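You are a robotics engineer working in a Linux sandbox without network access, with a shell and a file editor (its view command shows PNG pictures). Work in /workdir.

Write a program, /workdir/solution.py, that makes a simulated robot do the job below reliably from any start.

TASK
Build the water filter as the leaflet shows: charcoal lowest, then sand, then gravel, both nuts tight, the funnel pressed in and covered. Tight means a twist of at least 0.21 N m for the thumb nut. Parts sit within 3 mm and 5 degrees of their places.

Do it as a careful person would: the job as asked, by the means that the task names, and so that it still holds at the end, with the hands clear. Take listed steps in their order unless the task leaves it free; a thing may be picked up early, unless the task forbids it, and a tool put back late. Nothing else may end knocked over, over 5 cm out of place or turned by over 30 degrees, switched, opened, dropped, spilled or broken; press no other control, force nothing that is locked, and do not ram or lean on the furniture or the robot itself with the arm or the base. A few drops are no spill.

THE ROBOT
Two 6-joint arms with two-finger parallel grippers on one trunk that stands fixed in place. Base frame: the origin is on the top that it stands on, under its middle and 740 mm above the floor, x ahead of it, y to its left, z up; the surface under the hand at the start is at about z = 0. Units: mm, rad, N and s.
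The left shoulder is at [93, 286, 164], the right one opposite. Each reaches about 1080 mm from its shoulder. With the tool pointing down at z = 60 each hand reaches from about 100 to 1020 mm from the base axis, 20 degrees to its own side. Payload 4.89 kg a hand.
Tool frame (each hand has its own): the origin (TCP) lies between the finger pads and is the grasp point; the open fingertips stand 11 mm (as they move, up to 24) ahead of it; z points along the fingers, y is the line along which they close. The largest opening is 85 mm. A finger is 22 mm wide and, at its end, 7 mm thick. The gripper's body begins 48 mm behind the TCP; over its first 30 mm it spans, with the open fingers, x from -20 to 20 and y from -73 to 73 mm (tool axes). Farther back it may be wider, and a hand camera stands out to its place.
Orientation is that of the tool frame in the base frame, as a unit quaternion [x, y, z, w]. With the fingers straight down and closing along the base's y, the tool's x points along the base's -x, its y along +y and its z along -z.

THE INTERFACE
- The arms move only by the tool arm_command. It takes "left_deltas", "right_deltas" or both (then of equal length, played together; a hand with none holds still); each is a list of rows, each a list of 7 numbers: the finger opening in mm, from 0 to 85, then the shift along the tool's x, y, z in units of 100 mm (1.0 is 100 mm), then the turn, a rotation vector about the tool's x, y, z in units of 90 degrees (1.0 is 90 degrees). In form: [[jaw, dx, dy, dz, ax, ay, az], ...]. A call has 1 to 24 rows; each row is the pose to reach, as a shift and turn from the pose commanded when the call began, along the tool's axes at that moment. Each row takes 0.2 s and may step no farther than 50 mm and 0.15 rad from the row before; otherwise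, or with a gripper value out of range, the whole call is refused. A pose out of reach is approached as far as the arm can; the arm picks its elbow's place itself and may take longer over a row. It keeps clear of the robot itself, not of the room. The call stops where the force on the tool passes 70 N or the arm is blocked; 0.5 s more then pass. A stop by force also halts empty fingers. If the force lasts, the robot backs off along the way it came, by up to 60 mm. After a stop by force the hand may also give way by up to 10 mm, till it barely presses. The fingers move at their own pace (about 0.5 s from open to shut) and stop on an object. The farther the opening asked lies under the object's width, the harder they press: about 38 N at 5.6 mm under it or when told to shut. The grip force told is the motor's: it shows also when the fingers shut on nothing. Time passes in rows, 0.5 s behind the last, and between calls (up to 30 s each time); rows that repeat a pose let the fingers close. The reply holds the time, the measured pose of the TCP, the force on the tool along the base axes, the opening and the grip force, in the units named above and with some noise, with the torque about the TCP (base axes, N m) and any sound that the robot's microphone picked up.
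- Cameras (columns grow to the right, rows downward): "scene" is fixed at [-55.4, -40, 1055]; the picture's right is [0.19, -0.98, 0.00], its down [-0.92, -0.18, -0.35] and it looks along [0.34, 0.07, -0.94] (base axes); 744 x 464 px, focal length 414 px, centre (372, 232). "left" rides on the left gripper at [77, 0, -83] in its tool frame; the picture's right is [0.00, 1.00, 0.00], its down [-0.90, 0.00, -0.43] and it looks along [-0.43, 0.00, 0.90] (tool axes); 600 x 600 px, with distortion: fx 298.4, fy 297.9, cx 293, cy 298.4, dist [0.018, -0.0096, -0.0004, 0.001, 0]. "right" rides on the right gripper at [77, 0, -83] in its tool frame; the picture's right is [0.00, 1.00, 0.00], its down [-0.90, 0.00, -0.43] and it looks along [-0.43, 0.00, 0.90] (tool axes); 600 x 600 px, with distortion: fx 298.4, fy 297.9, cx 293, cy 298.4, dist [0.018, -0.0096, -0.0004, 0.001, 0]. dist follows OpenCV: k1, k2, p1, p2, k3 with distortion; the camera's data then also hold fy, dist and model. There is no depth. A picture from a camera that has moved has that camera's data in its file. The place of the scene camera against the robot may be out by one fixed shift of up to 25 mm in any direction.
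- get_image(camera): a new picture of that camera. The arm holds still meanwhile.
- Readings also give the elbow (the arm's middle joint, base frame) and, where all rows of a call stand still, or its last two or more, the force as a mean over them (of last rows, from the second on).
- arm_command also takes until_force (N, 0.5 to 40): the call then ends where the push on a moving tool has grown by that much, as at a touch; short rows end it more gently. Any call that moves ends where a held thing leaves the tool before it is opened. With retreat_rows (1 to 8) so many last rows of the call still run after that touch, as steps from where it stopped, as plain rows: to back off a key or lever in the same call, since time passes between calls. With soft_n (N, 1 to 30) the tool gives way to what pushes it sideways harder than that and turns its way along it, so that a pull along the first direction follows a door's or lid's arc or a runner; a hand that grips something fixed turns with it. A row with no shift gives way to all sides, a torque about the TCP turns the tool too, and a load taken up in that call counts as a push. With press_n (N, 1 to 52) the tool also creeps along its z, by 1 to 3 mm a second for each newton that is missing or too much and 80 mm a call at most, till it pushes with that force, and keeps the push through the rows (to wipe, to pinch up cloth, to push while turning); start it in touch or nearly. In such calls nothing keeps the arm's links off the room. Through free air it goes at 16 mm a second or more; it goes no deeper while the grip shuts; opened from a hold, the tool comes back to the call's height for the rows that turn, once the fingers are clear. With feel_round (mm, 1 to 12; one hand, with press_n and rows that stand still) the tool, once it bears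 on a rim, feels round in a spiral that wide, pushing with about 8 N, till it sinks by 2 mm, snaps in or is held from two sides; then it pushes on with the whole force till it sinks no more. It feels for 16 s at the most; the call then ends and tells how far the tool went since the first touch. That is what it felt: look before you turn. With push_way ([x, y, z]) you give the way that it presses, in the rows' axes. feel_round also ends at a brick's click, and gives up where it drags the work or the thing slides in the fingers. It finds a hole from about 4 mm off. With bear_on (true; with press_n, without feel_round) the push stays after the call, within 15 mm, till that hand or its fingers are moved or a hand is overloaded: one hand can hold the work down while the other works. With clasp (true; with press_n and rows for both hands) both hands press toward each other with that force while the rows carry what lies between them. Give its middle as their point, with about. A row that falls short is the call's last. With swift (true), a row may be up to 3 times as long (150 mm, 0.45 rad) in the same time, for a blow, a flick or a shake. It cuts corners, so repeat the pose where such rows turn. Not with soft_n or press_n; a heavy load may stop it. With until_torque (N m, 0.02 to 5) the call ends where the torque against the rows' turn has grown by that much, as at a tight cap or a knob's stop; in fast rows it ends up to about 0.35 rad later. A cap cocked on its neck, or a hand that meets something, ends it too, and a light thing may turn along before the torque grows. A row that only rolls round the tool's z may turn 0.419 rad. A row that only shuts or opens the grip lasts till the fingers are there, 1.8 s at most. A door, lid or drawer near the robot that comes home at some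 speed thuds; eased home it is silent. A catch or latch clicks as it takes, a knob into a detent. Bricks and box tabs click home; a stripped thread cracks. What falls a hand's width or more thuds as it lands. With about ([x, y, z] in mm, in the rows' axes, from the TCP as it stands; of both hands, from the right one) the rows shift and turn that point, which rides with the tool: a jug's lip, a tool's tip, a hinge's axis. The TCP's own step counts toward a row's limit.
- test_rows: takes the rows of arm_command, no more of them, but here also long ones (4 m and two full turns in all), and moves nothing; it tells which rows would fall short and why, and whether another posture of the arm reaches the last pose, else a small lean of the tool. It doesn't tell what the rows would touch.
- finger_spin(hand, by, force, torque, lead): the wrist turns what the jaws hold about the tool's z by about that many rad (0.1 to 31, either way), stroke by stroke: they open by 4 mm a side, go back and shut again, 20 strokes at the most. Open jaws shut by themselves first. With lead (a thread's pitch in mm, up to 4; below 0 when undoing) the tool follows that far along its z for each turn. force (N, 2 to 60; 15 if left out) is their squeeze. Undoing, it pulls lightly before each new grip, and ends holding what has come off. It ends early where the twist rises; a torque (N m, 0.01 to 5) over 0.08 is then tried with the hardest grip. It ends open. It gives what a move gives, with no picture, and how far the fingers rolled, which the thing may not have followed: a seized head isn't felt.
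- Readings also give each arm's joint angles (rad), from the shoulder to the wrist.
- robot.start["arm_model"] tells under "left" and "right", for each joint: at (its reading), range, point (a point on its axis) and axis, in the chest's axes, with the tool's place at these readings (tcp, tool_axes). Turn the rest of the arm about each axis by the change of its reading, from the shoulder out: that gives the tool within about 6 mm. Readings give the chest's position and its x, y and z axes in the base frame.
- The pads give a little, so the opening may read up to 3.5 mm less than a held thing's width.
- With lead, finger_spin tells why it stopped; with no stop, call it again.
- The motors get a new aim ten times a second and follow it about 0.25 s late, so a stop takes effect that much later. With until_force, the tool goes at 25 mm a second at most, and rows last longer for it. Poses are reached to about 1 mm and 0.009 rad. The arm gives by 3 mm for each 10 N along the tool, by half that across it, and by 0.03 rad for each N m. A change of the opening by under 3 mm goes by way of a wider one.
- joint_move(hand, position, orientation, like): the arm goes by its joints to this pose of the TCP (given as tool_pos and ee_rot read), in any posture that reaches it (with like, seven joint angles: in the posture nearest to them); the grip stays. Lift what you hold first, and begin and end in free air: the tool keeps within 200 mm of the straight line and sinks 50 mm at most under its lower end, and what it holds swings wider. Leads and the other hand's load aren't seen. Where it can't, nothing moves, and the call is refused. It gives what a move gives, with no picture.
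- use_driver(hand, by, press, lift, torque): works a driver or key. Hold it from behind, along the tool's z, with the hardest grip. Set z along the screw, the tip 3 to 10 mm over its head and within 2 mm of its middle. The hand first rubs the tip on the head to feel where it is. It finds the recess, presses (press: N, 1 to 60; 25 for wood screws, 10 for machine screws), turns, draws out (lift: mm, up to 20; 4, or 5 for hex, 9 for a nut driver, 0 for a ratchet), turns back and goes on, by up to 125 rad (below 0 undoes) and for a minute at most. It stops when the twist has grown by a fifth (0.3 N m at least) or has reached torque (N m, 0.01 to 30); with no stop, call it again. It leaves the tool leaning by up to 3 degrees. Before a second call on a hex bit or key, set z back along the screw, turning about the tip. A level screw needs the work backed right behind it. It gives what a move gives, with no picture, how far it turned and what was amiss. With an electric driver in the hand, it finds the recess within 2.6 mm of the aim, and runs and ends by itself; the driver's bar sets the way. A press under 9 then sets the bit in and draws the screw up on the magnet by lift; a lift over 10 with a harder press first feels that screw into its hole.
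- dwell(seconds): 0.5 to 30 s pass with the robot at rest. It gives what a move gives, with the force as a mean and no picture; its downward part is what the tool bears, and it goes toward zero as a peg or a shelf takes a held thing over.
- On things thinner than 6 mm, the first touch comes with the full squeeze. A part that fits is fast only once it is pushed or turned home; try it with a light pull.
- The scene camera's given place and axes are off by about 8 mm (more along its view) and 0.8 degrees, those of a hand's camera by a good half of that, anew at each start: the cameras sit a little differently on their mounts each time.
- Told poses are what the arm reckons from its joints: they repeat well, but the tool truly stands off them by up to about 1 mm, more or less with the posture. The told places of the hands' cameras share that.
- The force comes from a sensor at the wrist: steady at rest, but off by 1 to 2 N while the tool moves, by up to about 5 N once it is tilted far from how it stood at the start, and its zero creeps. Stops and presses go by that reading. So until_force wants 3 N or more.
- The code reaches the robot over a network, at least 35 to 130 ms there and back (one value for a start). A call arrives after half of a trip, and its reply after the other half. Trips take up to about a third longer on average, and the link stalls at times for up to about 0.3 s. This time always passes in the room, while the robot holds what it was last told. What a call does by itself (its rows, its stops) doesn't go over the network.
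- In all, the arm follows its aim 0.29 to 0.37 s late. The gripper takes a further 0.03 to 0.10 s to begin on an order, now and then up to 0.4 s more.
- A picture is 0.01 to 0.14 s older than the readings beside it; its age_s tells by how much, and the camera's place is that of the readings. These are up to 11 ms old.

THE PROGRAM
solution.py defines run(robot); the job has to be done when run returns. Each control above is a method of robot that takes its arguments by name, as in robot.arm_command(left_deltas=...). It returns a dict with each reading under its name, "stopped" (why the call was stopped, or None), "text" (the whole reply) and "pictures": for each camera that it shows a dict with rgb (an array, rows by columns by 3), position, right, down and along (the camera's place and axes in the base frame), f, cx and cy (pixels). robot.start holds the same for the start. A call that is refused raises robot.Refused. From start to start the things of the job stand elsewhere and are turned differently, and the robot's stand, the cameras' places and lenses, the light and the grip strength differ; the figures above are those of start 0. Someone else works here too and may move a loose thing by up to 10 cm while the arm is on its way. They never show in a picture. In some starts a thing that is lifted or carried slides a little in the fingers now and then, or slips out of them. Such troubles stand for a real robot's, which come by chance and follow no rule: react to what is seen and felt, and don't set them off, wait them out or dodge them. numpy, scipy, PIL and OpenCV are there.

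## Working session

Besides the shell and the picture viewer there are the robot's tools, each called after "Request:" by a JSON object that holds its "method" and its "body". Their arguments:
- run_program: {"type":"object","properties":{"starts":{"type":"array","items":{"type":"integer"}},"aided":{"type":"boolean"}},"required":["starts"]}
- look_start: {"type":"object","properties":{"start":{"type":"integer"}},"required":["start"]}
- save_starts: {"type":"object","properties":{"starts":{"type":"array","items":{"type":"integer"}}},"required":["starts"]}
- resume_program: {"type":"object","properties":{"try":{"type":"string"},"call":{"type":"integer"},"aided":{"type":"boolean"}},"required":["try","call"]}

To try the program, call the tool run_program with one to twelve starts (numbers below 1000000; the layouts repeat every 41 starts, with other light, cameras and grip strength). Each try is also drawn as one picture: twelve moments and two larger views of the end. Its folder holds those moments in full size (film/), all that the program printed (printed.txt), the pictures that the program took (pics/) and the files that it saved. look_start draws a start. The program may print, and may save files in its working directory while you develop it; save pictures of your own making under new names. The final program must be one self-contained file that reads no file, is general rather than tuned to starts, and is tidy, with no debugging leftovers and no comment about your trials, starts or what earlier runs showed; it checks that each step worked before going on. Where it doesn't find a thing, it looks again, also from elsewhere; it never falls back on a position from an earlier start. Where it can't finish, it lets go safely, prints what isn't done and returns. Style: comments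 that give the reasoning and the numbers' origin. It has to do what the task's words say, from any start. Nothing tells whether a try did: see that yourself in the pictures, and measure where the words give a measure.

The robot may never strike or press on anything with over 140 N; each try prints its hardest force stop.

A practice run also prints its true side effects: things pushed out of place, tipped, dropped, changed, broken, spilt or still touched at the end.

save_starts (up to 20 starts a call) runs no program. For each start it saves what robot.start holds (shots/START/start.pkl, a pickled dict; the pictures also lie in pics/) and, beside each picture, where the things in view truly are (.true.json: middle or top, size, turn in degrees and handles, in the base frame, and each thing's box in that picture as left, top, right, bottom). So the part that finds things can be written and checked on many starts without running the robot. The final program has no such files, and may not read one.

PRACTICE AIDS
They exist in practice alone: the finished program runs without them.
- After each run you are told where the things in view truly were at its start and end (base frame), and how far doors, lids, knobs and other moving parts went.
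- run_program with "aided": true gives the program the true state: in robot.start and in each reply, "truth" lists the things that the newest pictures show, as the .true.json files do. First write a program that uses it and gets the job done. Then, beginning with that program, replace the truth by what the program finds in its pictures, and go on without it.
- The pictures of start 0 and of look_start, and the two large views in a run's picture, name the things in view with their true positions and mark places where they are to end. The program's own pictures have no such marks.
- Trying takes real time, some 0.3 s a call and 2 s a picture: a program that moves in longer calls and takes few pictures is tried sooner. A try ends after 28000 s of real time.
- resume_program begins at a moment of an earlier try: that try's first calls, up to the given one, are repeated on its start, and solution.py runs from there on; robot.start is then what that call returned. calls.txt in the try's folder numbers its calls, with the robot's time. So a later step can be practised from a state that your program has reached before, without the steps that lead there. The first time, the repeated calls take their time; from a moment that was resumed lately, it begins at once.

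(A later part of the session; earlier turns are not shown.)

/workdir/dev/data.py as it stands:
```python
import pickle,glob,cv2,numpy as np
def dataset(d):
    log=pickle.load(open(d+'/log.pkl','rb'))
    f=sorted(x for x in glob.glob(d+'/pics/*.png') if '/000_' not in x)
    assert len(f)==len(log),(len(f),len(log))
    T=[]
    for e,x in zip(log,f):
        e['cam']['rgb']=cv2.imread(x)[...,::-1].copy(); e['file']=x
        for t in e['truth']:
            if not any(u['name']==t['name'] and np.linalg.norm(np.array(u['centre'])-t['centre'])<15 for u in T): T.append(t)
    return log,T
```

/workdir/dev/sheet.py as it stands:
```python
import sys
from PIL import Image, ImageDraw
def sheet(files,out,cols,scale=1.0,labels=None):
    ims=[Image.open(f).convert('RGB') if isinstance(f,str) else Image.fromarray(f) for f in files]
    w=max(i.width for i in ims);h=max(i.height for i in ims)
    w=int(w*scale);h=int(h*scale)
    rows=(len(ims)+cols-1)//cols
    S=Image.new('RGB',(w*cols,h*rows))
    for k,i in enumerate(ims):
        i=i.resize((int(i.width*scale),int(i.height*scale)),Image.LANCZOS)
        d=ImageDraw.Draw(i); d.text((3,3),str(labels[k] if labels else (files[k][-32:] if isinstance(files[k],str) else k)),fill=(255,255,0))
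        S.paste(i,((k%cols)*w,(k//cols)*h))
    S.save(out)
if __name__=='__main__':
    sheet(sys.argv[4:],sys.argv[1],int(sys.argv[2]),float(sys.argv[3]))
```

```bash
cd /workdir; sed -n 1,300p src/60_job.py
```

```text
# ---------------------------------------------------------------------------------------------
# The job: each part is looked at, gripped, looked at in the hand, built in and looked at again.
# ---------------------------------------------------------------------------------------------

# Where the left hand takes its pictures, as x, y and yaw; the right hand mirrors them. The first
# six show nearly all of the table from three or more sides, the others its ends and corners.
VIEWPOINTS = (((290, 300, -150), (290, 300, -90), (360, 160, -60), (430, 230, -30), (290, 230, 90),
               (290, 300, 120)),
              ((330, 520, 140), (420, 520, 60), (480, 400, 0), (480, 60, 0), (300, 120, -120),
               (330, 60, -170)))
HOVER = 90.0        # this far behind a grip, the part is in the middle of the hand's picture
LIFT = 35.0         # takes a sleeve off its peg
PITCH = 1.25        # of the rods' M8 thread
TORQUE = 0.3        # the task's 0.21 N m, with a margin for the wrist sensor's errors
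TRIES = 12


@dataclass
class Grip:
    hand: Hand
    width: float
    opening: int        # on the way to it
    pose: np.ndarray    # of the tool in the part's frame
    bite: float
    prospect: float = 0


def fouls(part, tool, opening):
    """Whether the hand, at this pose in the part's frame, would pass through the part."""
    return Thing(gripper(opening), tool).distance(part.shape.skin).min() < 0


def bite(part, tool, width):
    """How far the part reaches in between the 22 mm wide pads, at the one that has less of it."""
    x, y, z = apply(inverse(tool), part.shape.skin).T
    pads = ((abs(x) < 11) & (side * y > width / 2 - 4) for side in (1, -1))
    return min((tip_reach(width) - z[at_pad]).max(initial=0) for at_pad in pads)


def floor_gap(tool, opening):
    return apply(tool, gripper(opening).skin)[:, 2].min()


def best_release(part, held, width):
    """The best tilt at which a part can be let go on the table at the origin, and the tool's pose
    for that. held is the part's pose in the tool's frame. It may fall the last 10 mm."""
    if apply(held, part.shape.middle)[2] < -15:
        return None, None       # It lies back along the hand, and would fall on it.
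    closing = unit(held[1, :3] * FLAT)
    for tilt in part.releases:
        attitudes = (turn(*closing * tilt * DEG), turn(*closing * -tilt * DEG))
        tool = min((grounded(part.shape, a) @ a @ inverse(held) for a in attitudes), key=lambda t: t[2, 2])
        lift = max(ROOM - floor_gap(tool, round(width)), 0)
        if tool[2, 2] < -0.15 and lift < 10:
            return tilt, shift(0, 0, lift) @ tool
    return None, None


class Job:
    def __init__(self, robot):
        self.robot = robot
        self.hands = (Hand(robot, 'left', 1), Hand(robot, 'right', -1))
        self.hand = self.hands[0]
        self.table = Table()
        self.in_doubt = True        # whether things may be other than the last survey showed
        self.fastened, self.failed_grips = set(), []
        self.first_nut = None       # that nut, the hand that tightened it and its pose in the stand's frame

    # ----- Getting about -----

    def room(self, hand, opening, load=None, but=None):
        other = next(h for h in self.hands if h is not hand)
        return Clearance(hand, other, self.table, opening, load, but)

    def travel(self, goal, opening=None):
        """Takes the hand to the goal. An empty one opens as told once it is clear of things."""
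        hand = self.hand
        room = self.room(hand, opening or hand.opening, hand.load)
        way = room.way_to(goal)
        if not way:
            raise Setback('there is no free way')
        if room.opening != hand.opening:
            hand.move(*way[:2])
            hand.jaw, way = float(room.opening), way[2:]
        if room.headroom(goal) > 0:
            hand.move(*way)
            return
        hand.move(*way[:-2])
        if hand.probe(*way[-2:]):
            raise Setback('the hand met something on its way down')

    def park(self):
        self.travel(self.hand.linkage.tool(PARKED))

    def work_with(self, hand):
        if hand is not self.hand:
            self.park()
            self.hand = hand

    def begin(self):
        """The hands start close over the leaflet: up first, then each to its own side."""
        for hand in self.hands:
            top = hand.over(400 - hand.aim[2, 3])
            hand.move(top, top, downward(450, hand.side * 450, 400))
        self.hand = self.hands[1]
        self.work_with(self.hands[0])

    # ----- Looking -----

    def survey(self):
        """Takes stock of the table, and from further places if the part that is due does not turn up."""
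        views = []
        for viewpoints in VIEWPOINTS * 2:
            views = views if viewpoints is VIEWPOINTS[1] else []
            self.table.relief = Relief()
            for hand in sorted(self.hands, key=lambda h: h is not self.hand):
                self.work_with(hand)
                for x, y, yaw in viewpoints:
                    self.travel(downward(x, hand.side * y, 330, hand.side * yaw * DEG, -0.25), 85)
                    views.append(hand.look())
            self.table.take_stock(list(views))
            if self.table.due in self.table.loose:
                self.in_doubt = False
                return
        raise Lost(f'the {self.table.due.name} is not to be seen')

    def sight_loose(self, part):
        """Looks at a loose part from close by. One picture tells little of its height and tilt, so
        those stay as the survey found them. Returns whether it lies about as it was thought to."""
        table = self.table
        before = table.loose[part]
        yaw = 0.04 if part.shape.period or math.sin(before.tilt) > 0.01 else 0
        views = [self.hand.look()]
        seen = locate(part.shape, [before.pose], views, (4, 4, 0, 0, 0, yaw), table.things(part))
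        seen = right_way_round(seen, views)
        # A lost plate must fit better than the parts holder's rails do.
        least = 0.5 if part.shape.period and part in table.taken_from else 0.8 * BELIEVED
        if seen.score < max(0.6 * before.score, least):
            table.doubt(part)
            raise Setback('it is not where it was')
        table.loose[part] = Thing(seen.shape, seen.pose, before.score)
        return norm(seen.middle - before.middle) < 6 and seen.pose[:3, 2] @ before.pose[:3, 2] > 0

    def sight_load(self, part):
        """Sees the held part and the stand in one picture. Returns the stand as seen."""
        hand = self.hand
        view = hand.look()
        # Between the pads a part can only move in their plane, or turn about its round boss.
        pinch = view.tool @ shift(0, 0, tip_reach(hand.held_width) - 8)
        spin = 0.1 if part.shape.period else 0
        # How deep it sits is known from the grip, and only a long part shows a small tilt.
        tilt = 0.015 if part.shape.reach > 50 else 0
        seen = locate(part.shape, [view.tool @ hand.load.pose], [view], (2.5, 1, 0, 0, tilt, spin), frame=pinch)
        # That it has slid in the fingers is believed only where it fits plainly better.
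        slid = locate(part.shape, [seen.pose], [view], (4, 1, 4, 0, 0.04, spin), frame=pinch)
        if slid.score > seen.score + 0.08:
            seen = slid
        if seen.score < 0.8 * BELIEVED:
            raise Setback('it does not lie in the fingers as it should')
        hand.load = Thing(part.shape, inverse(view.tool) @ seen.pose, seen.score)
        return self.table.sight_stand([view], [seen])

    # ----- Taking a part and putting it by -----

    @staticmethod
    def clear_height(part):
        """How far over its place of rest the part is well clear of the rods and of the filter."""
        return max(ROD_TOP - part.seat[1] - part.thread, part.entry) + 28

    def best_seat(self, hand, part, held, width):
        """The room that the hand has at the best of the part's places of rest, and that place.
        held is the part's pose in the tool's frame. All of the filter stands upright, so the way
        down is nowhere narrower than at its end."""
        if part.thread and angle_between(held[:3, 2], -UP) > 2.5 * DEG:
            return 0, None      # The wrist can only screw it down about the tool's own axis.
        if part.shape.period and width > part.holds[0].width + 5:
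            return 0, None      # A plate that is held by its edges hides the stand.
        room, options = self.room(hand, width + 8, but=part), []
        for seat in part.seats(part.thread):
            tool = self.table.stand.pose @ seat @ inverse(held)
            # A hand that leans by over 35 degrees has the stand hidden behind its load.
            if tool[2, 2] > -0.82:
                continue
            stops = tool, tool @ shift(0, 0, -BACK_OFF), shift(0, 0, self.clear_height(part)) @ tool
            gap = room.least_gap(stops)
            risk = max(map(room.risk, stops)) if gap > ROOM else math.inf
            if risk < RISKY:
                options.append((min(gap, 12) - 0.3 * abs(hand.linkage.joints(tool)[5]) - risk / 2, gap, seat))
        return max(options, key=lambda option: option[0])[1:] if options else (0, None)

    def grips(self, part, thing, holds, leans):
        """The grips that the part's own shape and the ground under it allow, lying as this thing
        does. Each comes with its kind: those of a kind differ only by the turn of a round part."""
        ground = max(thing.skin[:, 2].min(), 0) if part.shape.period == 0 else 0
        for hold, lean in itertools.product(holds, leans):
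            # A part that lies may roll, and its place is less sure.
            opening = round(min(hold.width + (14 if thing.tilt < 35 * DEG else 24), 85))
            for spin in hold.spins:
                tool = thing.pose @ hold.grip(spin, lean * DEG)
                lift = max(ground + 1.2 - floor_gap(tool, round(hold.width)), 0)
                grip = inverse(thing.pose) @ shift(0, 0, lift) @ tool
                if tool[2, 2] > -0.4 or lift > 12 or fouls(part, grip, round(hold.width + 14)):
                    continue
                depth = bite(part, grip, hold.width)
                for hand in self.hands if depth > 2 else ():
                    kind = hand, hold, lean, spin * part.shape.period
                    yield Grip(hand, hold.width, opening, grip, depth), kind

    def prospect(self, part, thing, grip):
        """What a grip is worth for what comes after it: over 0 if the part can go straight to its
        seat, less if it must be put by first, and under -20 if that brings it no nearer to upright."""
        gap = self.best_seat(grip.hand, part, inverse(grip.pose), grip.width)[0]
        if gap:
            # A camera that looks along a plate sees little of the stand past it.
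            return 6 + 2 * min(gap, 10) - 4 * (part.shape.period > 0 and abs(grip.pose[0, 0]) > 0.85)
        tilt = best_release(part, inverse(grip.pose), grip.width)[0]
        if tilt is None:
            return -math.inf
        return -6 * part.releases.index(tilt) - 20 * (tilt > max(thing.tilt / DEG - 20, 0))

    def can_leave(self, part, thing, grip):
        """Whether the hand can get to the grip, and away again with the part."""
        tool = thing.pose @ grip.pose
        hover, lifted = tool @ shift(0, 0, -HOVER), shift(0, 0, LIFT) @ tool
        laden = self.room(grip.hand, grip.width, Thing(part.shape, inverse(grip.pose)), but=part)
        return (self.room(grip.hand, grip.opening, but=part).slips_past(tool, hover)
                and self.room(grip.hand, grip.opening).way_out(hover) is not None
                and laden.slips_past(tool, lifted) and laden.way_out(lifted) is not None)

    def plan_grip(self, part, thing):
        """The best grip for the part, lying as this thing does, or None. One along its axis will
        mostly do; leaning ones reach a part that is hemmed in, and turn over one that has fallen."""
        options, prospects = [], {}
        for holds, leans in ((part.holds[:1], [0]), (part.holds, range(-180, 180, 15))):
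            for grip, kind in self.grips(part, thing, holds, leans):
                hand, tool = grip.hand, thing.pose @ grip.pose
                room = self.room(hand, grip.opening, but=part)
                gap = room.least_gap(tool @ shift(0, 0, -back) for back in (0, HOVER / 2, HOVER))
                risk = room.risk(tool) if gap > ROOM else math.inf
                if risk > RISKY:
                    continue
                if kind not in prospects:
                    prospects[kind] = self.prospect(part, thing, grip)
                grip.prospect = prospects[kind]
                risk += 8 * sum(alike(tool, failed, 0.4, 10) for failed in self.failed_grips)
                # Other things being equal: a good hold, the hand at work, joints at ease, little lean.
                _, _, elbow, _, _, roll = hand.linkage.joints(tool)
                ease = (4 * (grip.width == part.holds[0].width) + 2 * min(grip.bite, 5.5) + 2 * (hand is self.hand)
                        - 0.3 * abs(roll) - 10 * max(1.2 - elbow, 0)
                        - 4 * tool[2, 2] - 7 * angle_between(grip.pose[:3, 2], -UP))
                if grip.prospect > -math.inf:
                    options.append((grip.prospect + min(gap, 12) - risk + ease, risk, grip))
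            options.sort(key=lambda option: -option[0])
            _, risk, grip = next((o for o in options[:40] if self.can_leave(part, thing, o[2])), (0, 0, None))
            if grip and grip.prospect > 0 and risk < 2:
                break
        return grip

    def grasp(self, part):
        table = self.table
        for _ in range(3):
            grip = self.plan_grip(part, table.loose[part])
            if not grip:
                table.doubt(part)
                raise Setback('no hand can grip it where it lies')
            self.work_with(grip.hand)
            self.travel(table.loose[part].pose @ grip.pose @ shift(0, 0, -HOVER), grip.opening)
            if self.sight_loose(part):
                break
        else:
            raise Setback('it does not stay in one place')
        hand, tool = self.hand, table.loose[part].pose @ grip.pose
        hand.tare = hand.read('wrist_force')[2]
        # To get enough of a low boss or a plate's edge, the fingertips feel for the face or the table under it.
        boss = fouls(part, grip.pose @ shift(0, 0, 4), grip.opening)
        feel = 5 if boss or part.shape.period else 0
        hand.move(tool @ shift(0, 0, 15 - HOVER))
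        if hand.probe(tool @ shift(0, 0, -6)) or hand.probe(tool @ shift(0, 0, feel), step=1.0):
            # They come forward as they shut, so they first draw back by that much.
            forward = tip_reach(grip.width) - tip_reach(grip.opening)
            down = floor_gap(hand.aim, grip.opening) - floor_gap(hand.aim, round(grip.width))
            hand.move(hand.aim @ shift(0, 0, -forward - 0.5) if boss else hand.over(down + 0.5))
        short = -(inverse(tool) @ hand.aim)[2, 3]
        if short > 7 or not hand.shut(grip.width):
            hand.let_go(grip.opening)
            self.failed_grips.append(tool)
            table.doubt(part)
            raise Setback('the fingers did not get hold of it')
        table.lifted_from[part] = table.loose[part].pose
        table.take(part)
        hand.load = Thing(part.shape, shift(0, 0, 0 if boss else short) @ inverse(grip.pose))

    def lift(self, part):
        """No part weighs half of 10 N, so a greater pull means that it is caught. A sleeve weighs 0.7 N,
        but if it jams on its peg it takes the parts holder along, and that makes 3.5 N or more."""
        hand = self.hand
        sleeve = Thing(SLEEVE, hand.aim @ hand.load.pose)
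        on_peg = part.shape is SLEEVE and sleeve.tilt < 35 * DEG
        if on_peg and sleeve.tilt > 6 * DEG:
            foot = pose(sleeve.pose[:3, 3])
```

```bash
cd /workdir; sed -n 300,540p src/60_job.py
```

```text
            foot = pose(sleeve.pose[:3, 3])
            hand.move(foot @ swing(sleeve.pose[:3, 2], UP) @ inverse(foot) @ hand.aim, step=5)
        start = hand.aim
        caught = hand.probe(hand.over(LIFT), force=10)
        if on_peg:
            hand.settle()
        if caught or on_peg and hand.weight() > 2.2:
            hand.probe(start, step=2, force=8)
            hand.let_go(hand.held_width + 8)
            raise Setback('it does not come free')

    def free_spots(self, part, release):
        """Tool poses that put the held part on a free place, the nearest to the table's middle first."""
        hand, relief = self.hand, self.table.relief
        room = self.room(hand, min(hand.held_width + 14, 85), hand.load)
        places, space = relief.free_places(room.things)
        worth = np.minimum(space - part.shape.reach, 35) - 0.15 * norm(places - (300, 0, 0))
        for k, place in enumerate(places[np.argsort(-worth)[:1200:12]]):
            options = []
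            # Of the turns that do equally well, each place takes another.
            for spin in np.roll(SPINS, 5 * k):
                tool = pose(place) @ turn(0, 0, spin) @ release
                gap = room.least_gap((tool, shift(0, 0, 50) @ tool, tool @ shift(0, 0, -BACK_OFF)))
                if gap > 2 * ROOM and room.risk(tool) < 2 and relief.depth(apply(tool, hand.load.skin)).max() < 1:
                    options.append((min(gap, 15) - room.risk(tool), tool))
            if options:
                yield max(options, key=lambda option: option[0])[1]

    def set_down(self, part):
        """Puts the held part by, upright if the grip allows, and where the next grip will get on."""
        hand, table = self.hand, self.table
        tilt, release = best_release(part, hand.load.pose, hand.held_width)
        if release is None:
            tilt, release = 180, grounded(part.shape, downward(0, 0, 0) @ hand.load.pose) @ downward(0, 0, 0)
        upright = tilt < 180 and tilt not in part.tilts

        def lying(tool):
            thing = Thing(part.shape, tool @ hand.load.pose)
            attitude = swing(thing.pose[:3, 2], UP) @ thing.pose if upright else thing.pose
            return Thing(part.shape, shift(*thing.middle[:2], 0) @ grounded(part.shape, attitude) @ attitude, SURE)

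        def gets_on(tool):
            grip = self.plan_grip(part, lying(tool))
            return grip and grip.prospect > (0 if upright else -20)

        room = self.room(hand, hand.opening, hand.load)
        spots, again = itertools.tee(itertools.islice(self.free_spots(part, release), 10))
        tool = next((spot for spot in itertools.chain(filter(gets_on, spots), again)
                     if room.way_to(shift(0, 0, 50) @ spot)), None)
        if tool is None:
            raise Setback('there is no free place to put it')
        self.travel(shift(0, 0, 50) @ tool)
        thing = lying(tool)
        self.put_down(50)
        table.loose[part] = thing
        # What is let go at a tilt topples, and a plate may tip over its boss.
        if tilt or part.shape.period:
            table.take(part)

    def put_down(self, height):
        """Lowers the load till it rests, about this far down, and lets go."""
        hand = self.hand
        if not hand.probe(hand.over(10 - height)):
            hand.probe(hand.over(-20), step=1.5)
        hand.let_go(hand.held_width + 14)

    # ----- Building it in -----

    def insert(self, part):
        """Lowers the held part to its place of rest. Returns False if the grip won't do for that."""
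        hand, table, clear = self.hand, self.table, self.clear_height(part)

        def over(height):
            return stand.pose @ shift(0, 0, height) @ seat @ inverse(hand.load.pose)

        # On the way the stand may be moved, or the part turn in the fingers: then plan anew.
        for _ in range(4):
            stand, seat = table.stand, self.best_seat(hand, part, hand.load.pose, hand.held_width)[1]
            if seat is None:
                return False
            self.travel(over(clear))
            stand = self.sight_load(part)
            if alike(over(clear), hand.aim, 0.04, 8) and self.room(hand, hand.opening + 8).gap(over(0)) > ROOM:
                break
        else:
            return False
        hand.move(over(clear - 10))
        if hand.probe(over(part.entry + 8)):
            raise Setback('it met something over its seat')
        for spiral in (4, 6, 8):
            stand = self.sight_load(part)
            hand.move(over(part.entry + 4), step=5)
            if self.lower(part, stand.pose @ seat, spiral):
                return True
            hand.move(hand.over(over(part.entry + 8)[2, 3] - hand.aim[2, 3]), step=10)
        raise Setback('it will not go into its seat')

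    def lower(self, part, rest, spiral):
        """Straight down, feeling round for the way in wherever it sticks. Returns whether it is home."""
        hand = self.hand

        def height():
            return (inverse(rest) @ hand.aim @ hand.load.pose)[2, 3]

        for _ in range(4):
            # Slowly where it meets the filter and where it comes home; on the rods it may rub.
            for level, step, force in ((part.entry - 6, 1.5, 4), (9, 5, 12), (-10, 1.5, 5)):
                if level < height() - 1 and hand.probe(hand.over(level - height()), step=step, force=force):
                    break
            else:
                raise Setback('nothing bears it in its seat')
            # A plain push comes first: to feel round where it is already in would drag the stand.
            stuck = height()
            if stuck > 2:
                hand.press(8)
            if height() < min(0.45 * part.entry, 5):
                return True
            if height() > stuck - 4 and hand.press(8, feel_round=spiral) and height() < min(part.entry - 2, 6):
                return True
            if height() > stuck - 2:
                break
        return False

    def tighten(self, part):
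        """A call screws the nut down by 4 mm at most; the fingertips keep that far over the plate."""
        hand = self.hand
        for _ in range(5):
            room = hand.aim[2, 3] - tip_reach(part.holds[0].width) - part.seat[1]
            if room < 5 and not hand.load:
                hand.move(hand.over(5 - room))
            if hand.screw(TORQUE, PITCH):
                return
        raise Setback('it does not come tight')

    def retighten(self):
        """The second nut may have drawn the plate down further, so the first gets the torque again."""
        nut, hand, place = self.first_nut
        tool = self.table.stand.pose @ place
        self.work_with(hand)
        self.travel(tool @ shift(0, 0, -BACK_OFF), round(nut.holds[0].width + 16))
        if hand.probe(tool):
            hand.let_go(hand.jaw)
            raise Setback('the hand met something on its way to the first nut')
        self.tighten(nut)
        hand.let_go(hand.jaw)
        self.first_nut = None

    def press_in(self):
        """Presses the funnel home, tries it with a light pull, and presses once more."""
        hand = self.hand
        for force in (18, 28):
            hand.press(force)
            holds = hand.probe(hand.over(5), step=0.6)
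            hand.press(force)
            if holds:
                return
        raise Setback('it does not stay in')

    def inspect(self, part):
        """Checks by a picture that a part which was let go sits in its seat."""
        table, view = self.table, self.hand.look()
        place = table.sight_stand([view], [Thing(part.shape, table.stand.pose @ part.seats()[0])]).pose
        expected = Thing(part.shape, place @ part.seats()[0])
        seen = fit(expected, [view], (2, 2, 3, 0.04, 0.04, 0), table.things(), (6, 3, 2, 1.5))
        # A sleeve's mirroring sides tell its place less well, but on its rod it can't be far out.
        allowed = 8 if part.shape is SLEEVE else 4
        if seen.score < 0.8 * BELIEVED or norm(seen.middle - expected.middle) > allowed or seen.tilt > 5 * DEG:
            raise Setback('it does not sit right')

    def advance(self, part):
        """Takes the part a step toward its seat. Returns whether it is built in."""
        height = self.table.height_in_seat(part)
        to_fasten = part.thread or part.shape is FUNNEL
        if abs(height) < 3 and (part in self.fastened or not to_fasten):
            self.table.take(part)
            return True
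        self.grasp(part)
        if not -3 < height < part.thread + 3:
            self.fastened.discard(part)
            self.lift(part)
            if not self.insert(part):
                self.set_down(part)
                return False
        if part.thread:
            attitude = self.hand.aim[:3, :3]
            self.tighten(part)
            place = inverse(self.table.stand.pose) @ pose(self.hand.aim[:3, 3], attitude)
            self.first_nut = self.first_nut or (part, self.hand, place)
        elif to_fasten:
            self.press_in()
        self.fastened.add(part)
        self.hand.let_go(max(self.hand.jaw, self.hand.held_width + 8))
        self.inspect(part)
        return True

    def build(self):
        """Works on the part that is due, till all are built in or one has had all its tries."""
        table, tries = self.table, Counter()
        while table.due and tries[table.due] < TRIES:
            tries[table.due] += 1
            try:
                if self.hand.load:
                    self.set_down(table.due)
                if self.in_doubt or table.due not in table.loose:
                    self.survey()
                if self.first_nut and not table.due.thread:
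                    self.retighten()
                if self.advance(table.due):
                    table.build_in(table.due)
            except (Setback, self.robot.Refused) as setback:
                print(f'{table.due.name}: {setback}')
                self.in_doubt = True
            except Lost as loss:
                print(loss)
                return

    def finish(self):
        """Lets go of what is still held, where it comes to rest, and takes the hand away."""
        if self.hand.load:
            self.put_down(self.hand.aim[2, 3])
        self.park()


def run(robot):
    job = Job(robot)
    try:
        job.begin()
        job.build()
        job.finish()
    except (Setback, robot.Refused) as setback:
        print(f'The arms stay where they are: {setback}')
    left = [part.name for part in PARTS if part not in job.table.seated]
    print(f'Not done: {", ".join(left)}' if left else 'The filter is built.')
```

```bash
cd /workdir; ls runs | tail -30; ls runs/028*start64* | head; cat dev/tools.py | head -80; cat dev/lg.sh
```

```text
023_start31
023_start32
023_start33
023_start36
023_start38
023_start78
023_start80
024_start41
024_start43
024_start46
024_start47
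024_start52
024_start64
024_start69
024_start74
025_start64
026_start47
027_start64
028_start42
028_start44
028_start45
028_start47
028_start49
028_start50
028_start51
028_start53
028_start54
028_start55
028_start56
028_start64
calls.txt
film
film.png
log.pkl
log.txt
pics
printed.txt
solution.py
import sys; sys.path.insert(0,'/workdir/dev')
import pickle,glob,time,re,json,os
from sol import *
from data import dataset
from sheet import sheet
SH={'filter stand':STAND,'steel cup':CUP,'spacer sleeve':SLEEVE,'spout plate':SPOUT_PLATE,'top plate':TOP_PLATE,'charcoal cartridge':CARTRIDGE,'sand cartridge':CARTRIDGE,'gravel cartridge':CARTRIDGE,'funnel lid':LID,'thumb nut':NUT,'funnel':FUNNEL}
def lenses(start):
    d=pickle.load(open(f'/workdir/shots/{start}/start.pkl','rb')); L={}
    for h in ('left','right'):
        L[h]=Lens(d['pictures'][h],pose(d[h+'_tool_pos'],Rotation.from_matrix(np.array(d['arm_model'][h]['tool_axes']).T).as_matrix()))
    return L
def load_set(d):
    log,T=dataset(d); L=lenses(int(d.split('start')[-1]))
    V=[View(L[e['hand']],e['cam'],85) for e in log]
    for v,e in zip(V,log): v.tag=e['tag']; v.hand=e['hand']
    return L,V,T
def tpose(t):
    s=SH[t['name']]
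    if t['name']=='leaflet': return shift(*t['centre'][:2],0)@turn(0,0,t['yaw']*DEG)@shift(0,-96,0)
    return shift(*t['centre'][:2],t['centre'][2]-t['size'][2]/2 if t['tilt'] else t['foot_top_z'][0])@turn(0,0,t['yaw']*DEG)
def crop(view,things,centre,size,px=300,others=()):
    c=view.pixels(np.array(centre,float)); d=apply(inverse(view.camera),np.array(centre,float))[2]
    s=px/(size*298/d)
    M=np.array([[s,0,px/2-s*c[0]],[0,s,px/2-s*c[1]]])
    im=cv2.warpAffine(view.rgb,M,(px,px),flags=cv2.INTER_CUBIC)
    im=(255*np.clip(im/np.percentile(im,99.5),0,1)**0.8).astype(np.uint8)
    for t in things:
        p,_=visible_edges(t,view,others)
        for q in view.pixels(apply(t.pose,p)):
            q=M@[*q,1]; cv2.circle(im,(int(round(q[0])),int(round(q[1]))),1,(0,255,0),-1)
    return im
def load_run(d):
    """Views of a dev run, with the mounts as last calibrated; view.e is the log entry."""
    if not os.path.isdir(d): d=glob.glob(f'/workdir/runs/{d}')[0]
    log=pickle.load(open(d+'/log.pkl','rb')); f=sorted((x for x in glob.glob(d+'/pics/*.png') if '/000_' not in x),key=lambda x:int(os.path.basename(x).split('_')[0]))
    assert len(f)>=len(log),(len(f),len(log))
    L={}
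    class Lazy(dict):
        def __missing__(s,i):
            e=log[i]; cam=dict(e['cam'],rgb=cv2.imread(f[i])[...,::-1].copy()); h=e['hand']
            if h not in L:
                L[h]=Lens(cam,camera_pose(cam)@inverse(e['told'])); L[h].mount=[x for x in log if x['hand']==h][-1]['mount']
            v=View(L[h],cam,e['width']); v.e=e; v.i=i; s[i]=v; return v
    V=Lazy()
    for i in range(12): V[i]
    return log,V
TN = {'cup':'steel cup','spout plate':'spout plate','charcoal':'charcoal cartridge','sand':'sand cartridge','gravel':'gravel cartridge','first sleeve':'spacer sleeve','second sleeve':'spacer sleeve','top plate':'top plate','first nut':'thumb nut','second nut':'thumb nut','funnel':'funnel','lid':'funnel lid','stand':'filter stand'}
def nearest(truth,name,p):
    T=[t for t in truth if t['name']==TN.get(name,name)]
    return min(T,key=lambda t:norm(np.subtract(t['centre'],p))) if T else None
def clean_views(run,names,opening=85,L=None):
    """views of a run without a log"""
    d=f'/workdir/runs/{run}/pics/'; L={} if L is None else L; out=[]
    s0=pickle.load(open('/workdir/shots/0/start.pkl','rb'))
    for n in names:
        h=n.split('_')[1]; cam=json.load(open(d+n+'.json')); cam['rgb']=cv2.imread(d+n+'.png')[...,::-1].copy()
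        if h not in L: L[h]=Lens(cam,camera_pose(cam)@inverse(lenses(0)[h].told))
        out.append(View(L[h],cam,opening))
    return out,L
def pic_names(run):
    return sorted((os.path.basename(f)[:-4] for f in glob.glob(f'/workdir/runs/{run}/pics/*.png') if '/000_' not in f),key=lambda x:int(x.split('_')[0]))
#!/bin/bash
# lg.sh run from to : filtered log between two times
grep -v -E "^ *[0-9.]+ +(arm_command|dwell) .*\['head pan[^']*'\]$" /workdir/runs/$1/log.txt | sed -E "s/'head pan[^']*',? ?//; s/ true tilt/ tt/; s/arm_command //; s/ +/ /g" | awk -v a=$2 -v b=$3 '$1>=a && $1<=b' | grep -v -E "\\['hardest press[^']*'\\]$" | cut -c1-${4:-190}
```

```bash
cd /workdir; cat src/30_vision.py
```

```text
# ---------------------------------------------------------------------------------------------
# Vision: a shape's edges are projected into the hand cameras' pictures and laid on their edges.
# ---------------------------------------------------------------------------------------------

# Tints are log(red / green) and log(blue / green), which shadows leave alone. These are the
# parts' tints less that of the wooden table, so that a camera's colour cast drops out.
WOOD, GREY, RED, BLUE, YELLOW = range(5)
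TINTS = np.array([(0, 0), (-0.16, 0.23), (0.9, 0.15), (-0.45, 0.7), (-0.03, -0.24)], np.float32)


def tint(rgb):
    level = np.log(rgb + 8)
    return level[..., ::2] - level[..., 1:2]


def camera_pose(picture):
    axes = np.stack([picture['right'], picture['down'], picture['along']], 1)
    return pose(picture['position'], Rotation.from_matrix(axes).as_matrix())


class Lens:
    """A hand camera. 'told' is its given place on the tool, 'mount' the calibrated one."""

    def __init__(self, picture, tool):
        self.told = inverse(tool) @ camera_pose(picture)
        self.focal = np.array([picture['f'], picture.get('fy', picture['f'])], np.float32)
        self.centre = np.array([picture['cx'], picture['cy']], np.float32)
        self.size = picture['rgb'].shape[1::-1]
        K = np.array([[self.focal[0], 0, self.centre[0]], [0, self.focal[1], self.centre[1]], [0, 0, 1]])
        dist = np.array(picture.get('dist', np.zeros(5)), float)
        self.maps = cv2.initUndistortRectifyMap(K, dist, None, K, self.size, cv2.CV_32FC1)
        self.mount, self.woods = self.told, []

    def pixels(self, points):
        """Pixels of points in the camera's frame."""
        return points[..., :2] / np.maximum(points[..., 2:], 1) * self.focal + self.centre

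    def beside(self, things, camera):
        """The pixels that none of the things covers, for the camera at this pose."""
        clear = np.zeros(self.size[::-1], np.uint8)
        clear[2:-2, 2:-2] = 1
        for thing in things:
            for solid in thing.shape.solids:
                points = apply(inverse(camera) @ thing.pose, solid.skin())
                points = points[points[:, 2] > 20]
                if len(points) > 2:
                    cv2.fillConvexPoly(clear, cv2.convexHull(self.pixels(points).astype(np.int32)), 0)
        return cv2.erode(clear, np.ones((7, 7), np.uint8)) > 0


class View:
    """One picture, freed of distortion, with the tool's pose when it was taken."""

    def __init__(self, lens, picture, opening):
        self.lens, self.opening = lens, round(opening)
        self.tool = camera_pose(picture) @ inverse(lens.told)
        raw = np.asarray(picture['rgb'], np.float32)
        rgb = cv2.remap(raw, *lens.maps, cv2.INTER_CUBIC, borderMode=cv2.BORDER_REPLICATE)
        self.rgb = cv2.GaussianBlur(np.clip(rgb, 0, 255), (0, 0), 0.6)
        tints = tint(self.rgb[::6, ::6]).reshape(-1, 2)
        warm = tints[np.abs(tints[:, 0] - tints[:, 1] - 0.6) < 0.3]
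        if len(warm) > 0.15 * len(tints):
            lens.woods.append(np.median(warm, 0))

    @cached_property
    def hues(self):
        """For each hue, the pixels that have it. An overexposed pixel may be of any part's hue."""
        tints = tint(cv2.GaussianBlur(self.rgb, (0, 0), 1.0)) - np.median(self.lens.woods, 0)
        nearest = np.argmin([np.square(tints - t).sum(2) for t in TINTS], 0)
        glare = self.rgb[..., 0] > 248
        return np.array([(nearest == hue) | (glare & (hue != WOOD)) for hue in range(len(TINTS))])

    def since(self, earlier, known):
        """This view with hues only where it differs from an earlier one from the same place, and
        with the known things masked. The arm comes back to a place to within a few pixels; the
        corners of a square on the table lay one picture on the other."""
        square = grid((-60, -60), (60, 60), 120) + self.camera[:3, 3] * FLAT
        warp = cv2.getPerspectiveTransform(*(view.pixels(square).astype(np.float32) for view in (earlier, self)))
        before = cv2.warpPerspective(earlier.rgb, warp, self.lens.size, borderMode=cv2.BORDER_REPLICATE)
        now, before = np.log(self.rgb + 20), np.log(before + 20)
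        now = now - np.median(now - before)
        near = np.ones((5, 5), np.uint8)
        changed = (np.maximum(now - cv2.dilate(before, near), cv2.erode(before, near) - now) > 0.06).any(2)
        news = copy.copy(self)
        news.hues = self.hues & (cv2.dilate(changed.astype(np.uint8), near) > 0)
        news.clear = self.clear & self.lens.beside(known, self.camera)
        return news

    @cached_property
    def sharp(self):
        """Edge directions as doubled angles: length 1 at a clear edge, 0 where there is none."""
        level = np.log(cv2.GaussianBlur(self.rgb, (0, 0), 0.6) + 20)
        gradient = (cv2.Sobel(level, -1, 1, 0) + 1j * cv2.Sobel(level, -1, 0, 1)) / 8
        square = (gradient ** 2).mean(2)
        parts = (square.real, square.imag, (np.abs(gradient) ** 2).mean(2))
        real, imag, power = (cv2.GaussianBlur(p, (0, 0), 0.7) for p in parts)
        # Wood grain and shadows change by under 3 % a pixel; a part's edge changes by more.
        return ((real + 1j * imag) / (power + 0.03 ** 2)).astype(np.complex64)

    @cached_property
    def soft(self):
        """The same, spread over some pixels for a coarse search."""
        field = 1.5 * ndimage.gaussian_filter(self.sharp, 2.5)
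        return field / np.maximum(np.abs(field), 1)

    @cached_property
    def clear(self):
        """The pixels that the hand itself does not cover."""
        return self.lens.beside([Thing(gripper(self.opening), self.tool)], self.camera)

    @property
    def camera(self):
        return self.tool @ self.lens.mount

    def pixels(self, points):
        return self.lens.pixels(apply(inverse(self.camera), points))

    def cells(self, pixels):
        column, row = (np.clip(pixels[..., i] + 0.5, 0, self.lens.size[i] - 1).astype(np.intp)
                       for i in (0, 1))
        return row, column

    def shows(self, points):
        return self.clear[self.cells(self.pixels(points))]

    def colours(self, points):
        return self.rgb[self.cells(self.pixels(points))]


class Thing:
    """A shape at a pose. 'score' is the share of its visible edges that the pictures bore out."""

    def __init__(self, shape, where, score=0.0):
        self.shape, self.pose, self.score = shape, where, score

    @property
    def middle(self):
        return apply(self.pose, self.shape.middle)

    @property
    def tilt(self):
        return angle_between(self.pose[:3, 2], UP)

    @cached_property
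    def skin(self):
        return apply(self.pose, self.shape.skin)

    def distance(self, points):
        return self.shape.distance(apply(inverse(self.pose), points))


def rough_scores(shape, poses, views, hue=None, soft=False):
    """How well the shape's edges, and its hue if given, agree with the views at each of many poses."""
    stride = max(1, (len(shape.edges) + 2 * len(shape.flanks)) // (50 if soft else 120))
    total, count = np.zeros((2, len(poses)))
    for view, first in itertools.product(views, range(0, len(poses), 4000)):
        placed = (inverse(view.camera) @ poses[first:first + 4000]).astype(np.float32)
        rotations, origins = placed[:, :3, :3].transpose(0, 2, 1), placed[:, None, :3, 3]
        share = shown = np.ones(len(placed), bool)
        if hue is not None:
            cells = view.cells(view.lens.pixels(shape.core @ rotations + origins))
            clear = view.clear[cells]
            shown = clear.mean(1) > 0.6
            share = (view.hues[hue][cells] & clear).sum(1) / np.maximum(clear.sum(1), 1)
        count[first:first + 4000] += shown
        worth = np.flatnonzero(shown & (share > 0.3))
        rotations, origins = rotations[worth], origins[worth]
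        points, tangents, facing = shape.outline(-(rotations @ origins.transpose(0, 2, 1))[..., 0], stride)
        points, tangents = points @ rotations + origins, tangents @ rotations
        run = tangents[..., :2] * points[..., 2:] - points[..., :2] * tangents[..., 2:]
        run = run[..., 0] + 1j * run[..., 1]
        cells = view.cells(view.lens.pixels(points))
        agree = -((view.soft if soft else view.sharp)[cells] * run.conj() / (run + 1e-6)).real
        counted = facing & view.clear[cells]
        agree = (agree * counted).sum(1) / np.maximum(counted.sum(1), 0.7 * facing.sum(1) + 1)
        total[first + worth] += agree * np.minimum(share[worth] + 0.3, 1)
    # The extra half view keeps a place that few views show from winning by luck.
    return total / (count + 0.5)


def visible_edges(thing, view, others):
    """The thing's edge points and tangents, in its own frame, that nothing hides in this view."""
    eye = view.camera[:3, 3]
    points, tangents, seen = (v[0] for v in thing.shape.outline(apply(inverse(thing.pose), eye)[None]))
    world = apply(thing.pose, points)
    pixels = view.pixels(world)
    seen = seen & ((pixels > 5) & (pixels < np.subtract(view.lens.size, 6))).all(1)
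    for cover in (thing, Thing(gripper(view.opening), view.tool), *others):
        back = inverse(cover.pose)
        seen[seen] = ~cover.shape.hides(apply(back, world[seen]), apply(back, eye))
    return points[seen], tangents[seen]


def match_edges(where, points, tangents, view, span):
    """For each edge point: the direction across the edge in the picture, how many pixels that way
    the picture's edge lies, and how clear it is."""
    to_camera = inverse(view.camera) @ where
    p, t = apply(to_camera, points), tangents @ to_camera[:3, :3].T
    along = unit(t[:, :2] * p[:, 2:] - p[:, :2] * t[:, 2:])
    across = along[:, ::-1] * (1, -1)
    steps = np.arange(-span - 1, span + 1.01, 0.5)
    line = view.lens.pixels(p)[:, None] + across[:, None] * steps[:, None]
    strips = [cv2.remap(view.rgb, (line + along[:, None] * side).astype(np.float32), None,
                        cv2.INTER_LINEAR, borderMode=cv2.BORDER_REPLICATE) for side in (-1, 0, 1)]
    profile = sum(strips) / 3
    slope = norm(profile[:, 2:] - profile[:, :-2]) / math.sqrt(3)
    sideways = norm(strips[2] - strips[0])[:, 2:-2] / (2 * math.sqrt(3))
    before, here, after = slope[:, :-2], slope[:, 1:-1], slope[:, 2:]
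    contrast = np.maximum(here - sideways, 0) / (profile[:, 2:-2].mean(2) + 30)
    clearness = contrast ** 2 / (contrast ** 2 + 0.035 ** 2) * ((here >= before) & (here > after))
    best = (clearness * np.exp(-(steps[2:-2] / span) ** 2)).argmax(1)
    pick = np.arange(len(p)), best
    bend = np.minimum(before[pick] + after[pick] - 2 * here[pick], -1e-3)
    offset = steps[2:-2][best] + np.clip(0.25 * (before[pick] - after[pick]) / bend, -0.25, 0.25)
    return across, offset, clearness[pick]


def edge_motion(where, points, across, view):
    """How many pixels each point moves across its edge with a twist of the thing."""
    to_camera = inverse(view.camera) @ where
    p = apply(to_camera, points)
    pull = across * view.lens.focal / p[:, 2:]
    pull = np.column_stack([pull, -(pull * p[:, :2]).sum(1) / p[:, 2]]) @ to_camera[:3, :3]
    return np.hstack([pull, np.cross(points, pull)])


def fit(thing, views, slack, others=(), spans=(3, 2, 1.5), frame=None):
    """The thing moved onto the pictures' edges. slack is how far it may plausibly be off, as a
    twist of the frame (the base's axes at its middle, if none is given); spans are the widths of
    the search, in pixels, round by round. others may hide it."""
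    where = frame = pose(thing.middle) if frame is None else frame
    stiffness = 1 / (np.square(slack) + 1e-10)
    ride, edges = inverse(frame) @ thing.pose, []
    for view in views:
        points, tangents = visible_edges(thing, view, others)
        if len(points) >= 15:
            edges.append((view, apply(ride, points), tangents @ ride[:3, :3].T))
    agreement = []
    for span in np.repeat(spans, 3):
        drift = inverse(frame) @ where
        H, g = np.diag(stiffness), -stiffness * np.append(drift[:3, 3], rotvec(drift))
        agreement = []
        for view, points, tangents in edges:
            across, offset, clearness = match_edges(where, points, tangents, view, span)
            J = edge_motion(where, points, across, view)
            # Neighbouring points err alike, so a view counts for 30 measurements at most.
            weight = 2 * clearness / (1 + (offset / (0.4 * span)) ** 2) * min(30 / len(points), 1)
            H, g = H + J.T @ (J * weight[:, None]), g + J.T @ (weight * offset)
            # A few edge points agree by chance, so a scrap of the thing counts for less.
            agreement.append(np.sum(clearness * np.exp(-(offset / 1.2) ** 2)) / (len(points) + 8))
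        where = where @ twist(np.linalg.solve(H, g))
    # An arm or an unknown thing may hide it in some views, so the worst third does not count.
    best = sorted(agreement)[len(agreement) // 3:]
    return Thing(thing.shape, where @ ride, float(np.mean(best)) if best else 0.0)


def locate(shape, guesses, views, slack, others=(), hue=None, frame=None):
    """The thing as the views show it near these guessed poses: rounds of ever smaller random
    twists bring it within the few pixels from which a fit takes hold."""
    poses, dice = np.array(guesses), np.random.default_rng(0)
    pivot = pose(apply(poses[0], shape.middle)) if frame is None else frame
    count = max(400, 2400 // max(len(views), 1))
    for scale in (1.0, 0.8, 0.6, 0.45, 0.3, 0.2):
        steps = pivot @ twists(dice.normal(size=(count, 6)) * slack * scale) @ inverse(pivot)
        poses = np.concatenate([poses, steps @ poses[dice.integers(len(poses), size=count)]])
        poses = poses[np.argsort(-rough_scores(shape, poses, views, hue, soft=scale > 0.7))[:12]]
    return fit(Thing(shape, poses[0]), views, np.multiply(slack, 0.5), others, frame=frame)


def showing(views, thing):
    return [view for view in views if view.shows(apply(thing.pose, thing.shape.core)).mean() > 0.5]


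def leeway(thing):
    """How far a coarse guess at a resting thing may be off. Plates often lean on the parts holder;
    a round thing rests at the tilt that its shape sets, and pictures show a small change only faintly."""
    if SOLE in thing.shape.solids:
        return 4, 4, 0, 0, 0, 0.04
    if thing.shape.period:
        return 4, 4, 4, 0.15, 0.15, 0.05
    return 4, 4, 2, 0, 0, 0.12 * math.sin(thing.tilt)


def settled(shape, hue, guesses, views, others=(), snug=False):
    """A resting thing as many views show it. One within 2.5 mm of the table stands on it, and a
    snug one can't be far from the first guess."""
    guess = Thing(shape, guesses[0])
    views = showing(views, guess)
    thing = (fit(guess, views, (1, 1, 1, 0, 0, 0), others) if snug
             else locate(shape, guesses, views, leeway(guess), others, hue))
    lowest = thing.skin[:, 2].min()
    if lowest < 2.5:
        thing = fit(Thing(shape, shift(0, 0, -lowest) @ thing.pose), views, (2, 2, 0, 0, 0, 0), others, (2, 1.5))
    thing.score *= min(hue_share(thing, hue, views) + 0.4, 1)
    return right_way_round(thing, views)


# Two parts have the same outline from both ends. For each: its height, the radii at which its
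# ends are read, and a ratio of brightness that only its upper end exceeds. A cup's flat foot varies
# by some 10 % and its mouth by 30 % or more; the nipple's mesh is under half as bright as the spout.
TWO_FACED = {CUP: (52, (6, 13, 20), 1.22), SPOUT_PLATE: (26, (2, 4, 19), 1.6)}


def turned_over(thing, height):
    return Thing(thing.shape, thing.pose @ shift(0, 0, height) @ turn(math.pi, 0, 0), thing.score)


def right_way_round(thing, views):
    """Settles which end is up, for the parts whose outline leaves that open."""
    if thing.shape is TOP_PLATE:
        # To leave out a collar that is there costs the fit little; to put in one that isn't, 0.16.
        return max(thing, turned_over(thing, SLAB), key=lambda way: (
            fit(way, views, (1, 1, 1, 0.01, 0.01, 0.01)).score + 0.08 * (way.tilt < 90 * DEG)))
    if thing.shape not in TWO_FACED:
        return thing
    (height, radii, ratio), votes = TWO_FACED[thing.shape], 0
    for view, (z, way) in itertools.product(views, ((height, 1), (0, -1))):
        disc = apply(thing.pose, np.concatenate([circle(radius, z)[:, 0] for radius in radii]))
        if way * unit(view.camera[:3, 3] - disc.mean(0)) @ thing.pose[:3, 2] > 0.3 and view.shows(disc).all():
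            dark, bright = np.percentile(view.colours(disc).mean(1) + 10, (15, 85))
            votes += way if bright > ratio * dark else -way
    return turned_over(thing, height) if votes < 0 else thing


def grounded(shape, attitude):
    """The shift that sets the shape on the table in this attitude, its middle over the origin."""
    x, y, _ = apply(attitude, shape.middle)
    return shift(-x, -y, -apply(attitude, shape.skin)[:, 2].min())


def resting(shape, tilt=0):
    """Poses in which the shape rests at this tilt, in degrees. The headings lie so close that its
    ends move 9 mm from one to the next."""
    tipped = grounded(shape, turn(tilt * DEG, 0, 0)) @ turn(tilt * DEG, 0, 0)
    period = shape.period if tilt % 180 == 0 else 2 * math.pi
    count = max(1, math.ceil(period * shape.reach / 9))
    return np.array([turn(0, 0, period * k / count) @ tipped for k in range(count)])


def search(shape, hue, attitudes, places, views, others=(), tries=6):
    """Likely poses of the shape, best first, from trying each attitude at each place."""
    middles = places + UP * np.mean(attitudes[:, 2, :3] @ shape.core.mean(0) + attitudes[:, 2, 3])
    shown, matched = np.zeros((2, len(places)))
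    for view in views:
        near_hue = cv2.dilate(view.hues[hue].astype(np.uint8), np.ones((25, 25), np.uint8))
        shown += view.shows(middles)
        matched += view.shows(middles) * near_hue[view.cells(view.pixels(middles))]
    places = places[matched > 0.55 * shown]
    poses = np.tile(attitudes.astype(np.float32), (len(places), 1, 1, 1))
    poses[..., :3, 3] += places[:, None]
    poses = poses.reshape(-1, 4, 4)
    scores = rough_scores(shape, poses, views, hue, soft=True)
    poses = poses[np.argsort(-scores)[:min(8000, np.sum(scores > 0.05))]].astype(float)
    for other in others:
        cores = shape.core @ poses[:, :3, :3].transpose(0, 2, 1) + poses[:, None, :3, 3]
        poses = poses[other.distance(cores).min(1) > 0]
    found = []
    for _ in range(tries):
        if not len(poses):
            break
        middles = poses[:, :3, :3] @ shape.middle + poses[:, :3, 3]
        same = norm(middles - middles[0]) < 0.3 * shape.reach + 8
        same &= poses[:, :3, 2] @ poses[0, :3, 2] > 0.85
        if shape.period:
            same &= np.abs(poses[:, :3, 0] @ poses[0, :3, 0]) > 0.95
        found.append(settled(shape, hue, poses[same][:12], views, others))
        poses = poses[~same]
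    return distinct(found, others)


def distinct(things, others=()):
    """The things, best first, without those that a better one or one of the others rules out.
    Of two round things that fit about as well, the upright one is the likelier."""
    kept = []
    for thing in sorted(things, key=lambda t: -t.score - 0.06 * (t.tilt < 45 * DEG and not t.shape.period)):
        if not any(overlap(thing, other) for other in (*kept, *others)):
            kept.append(thing)
    return kept


def hue_share(thing, hue, views):
    core = apply(thing.pose, thing.shape.core)
    tinted = [view.hues[hue][view.cells(view.pixels(core))][view.shows(core)] for view in views]
    return sum(map(np.sum, tinted)) / max(sum(map(len, tinted)), 1)


def standing_out(thing, hue, views):
    """By how much more the hue fills the thing's outline than a band round it, from -1 to 1."""
    views, around = showing(views, thing), []
    for view in views:
        outside = view.lens.beside([thing], view.camera)
        band = outside & view.clear & ~ndimage.binary_erosion(outside, iterations=5)
        around.extend(view.hues[hue][band])
    return hue_share(thing, hue, views) - np.mean(around or [1])


def overlap(a, b):
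    """Whether two things would have to pass through each other."""
    if norm(a.middle - b.middle) > a.shape.reach + b.shape.reach:
        return False
    # Thin walls can coincide without cutting each other, but no two parts share their middle.
    if norm(a.middle - b.middle) < 14 and max(a.shape.reach, b.shape.reach) < STAND.reach:
        return True
    return min(np.mean(a.distance(b.skin) > -2), np.mean(b.distance(a.skin) > -2)) < 0.97


def grid(low, high, step, levels=(0.0,)):
    """Places that cover a rectangle, on the table or at these levels."""
    lines = [np.arange(a, b + step / 2, step) for a, b in zip(low, high)]
    return np.stack(np.meshgrid(*lines, levels, indexing='ij'), -1).reshape(-1, 3)


def calibrate(marks, views):
    """Moves each camera's mount, and the marks, till all views agree. A mark is a thing, its hue
    and its slack: how far it may be off, as a twist about its middle. Returns them as moved."""
    lenses = list({view.lens: None for view in views})
    sightings = []
    for (k, (thing, hue, slack)), view in itertools.product(enumerate(marks), views):
        if view.shows(apply(thing.pose, thing.shape.core)).mean() < 0.9:
            continue
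        # The given mounts are off by some 5 mm and half a degree: up to 14 mm on the table.
        poses = np.array([pose(p) @ thing.pose for p in grid((-14, -14), (14, 14), 2)])
        guess = poses[rough_scores(thing.shape, poses, [view], hue).argmax()]
        seen = fit(Thing(thing.shape, guess), [view], np.maximum(slack, (3, 3, 2, 0.01, 0.01, 0)))
        if seen.score > (0.33 if thing.shape is STAND else 0.45):
            points, tangents = visible_edges(seen, view, ())
            across, offset, clearness = match_edges(seen.pose, points, tangents, view, 1.5)
            aim = (view.pixels(apply(seen.pose, points)) * across).sum(1) + offset
            sightings.append((k, view, points, across, aim, np.sqrt(clearness * min(30 / len(points), 1))))

    def unpack(x):
        """The unknowns are scaled so that 1 is a usual error for each."""
        moves = x.reshape(-1, 6)
        for lens, move in zip(lenses, moves):
            lens.mount = lens.told @ twist(move * (3, 3, 4, 0.007, 0.007, 0.007))
        return [pose(thing.middle) @ twist(move * slack) @ pose(-thing.middle) @ thing.pose
                for (thing, _, slack), move in zip(marks, moves[len(lenses):])]

    def errors(x):
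        """An edge is found to half a pixel; arcsinh keeps a wrong one from counting for much more."""
        poses = unpack(x)
        return np.concatenate([x] + [
            weight * np.arcsinh(2 * ((view.pixels(apply(poses[k], points)) * across).sum(1) - aim))
            for k, view, points, across, aim, weight in sightings])

    best = least_squares(errors, np.zeros(6 * (len(lenses) + len(marks))), max_nfev=30).x
    return [(Thing(thing.shape, where), *rest) for (thing, *rest), where in zip(marks, unpack(best))]
```

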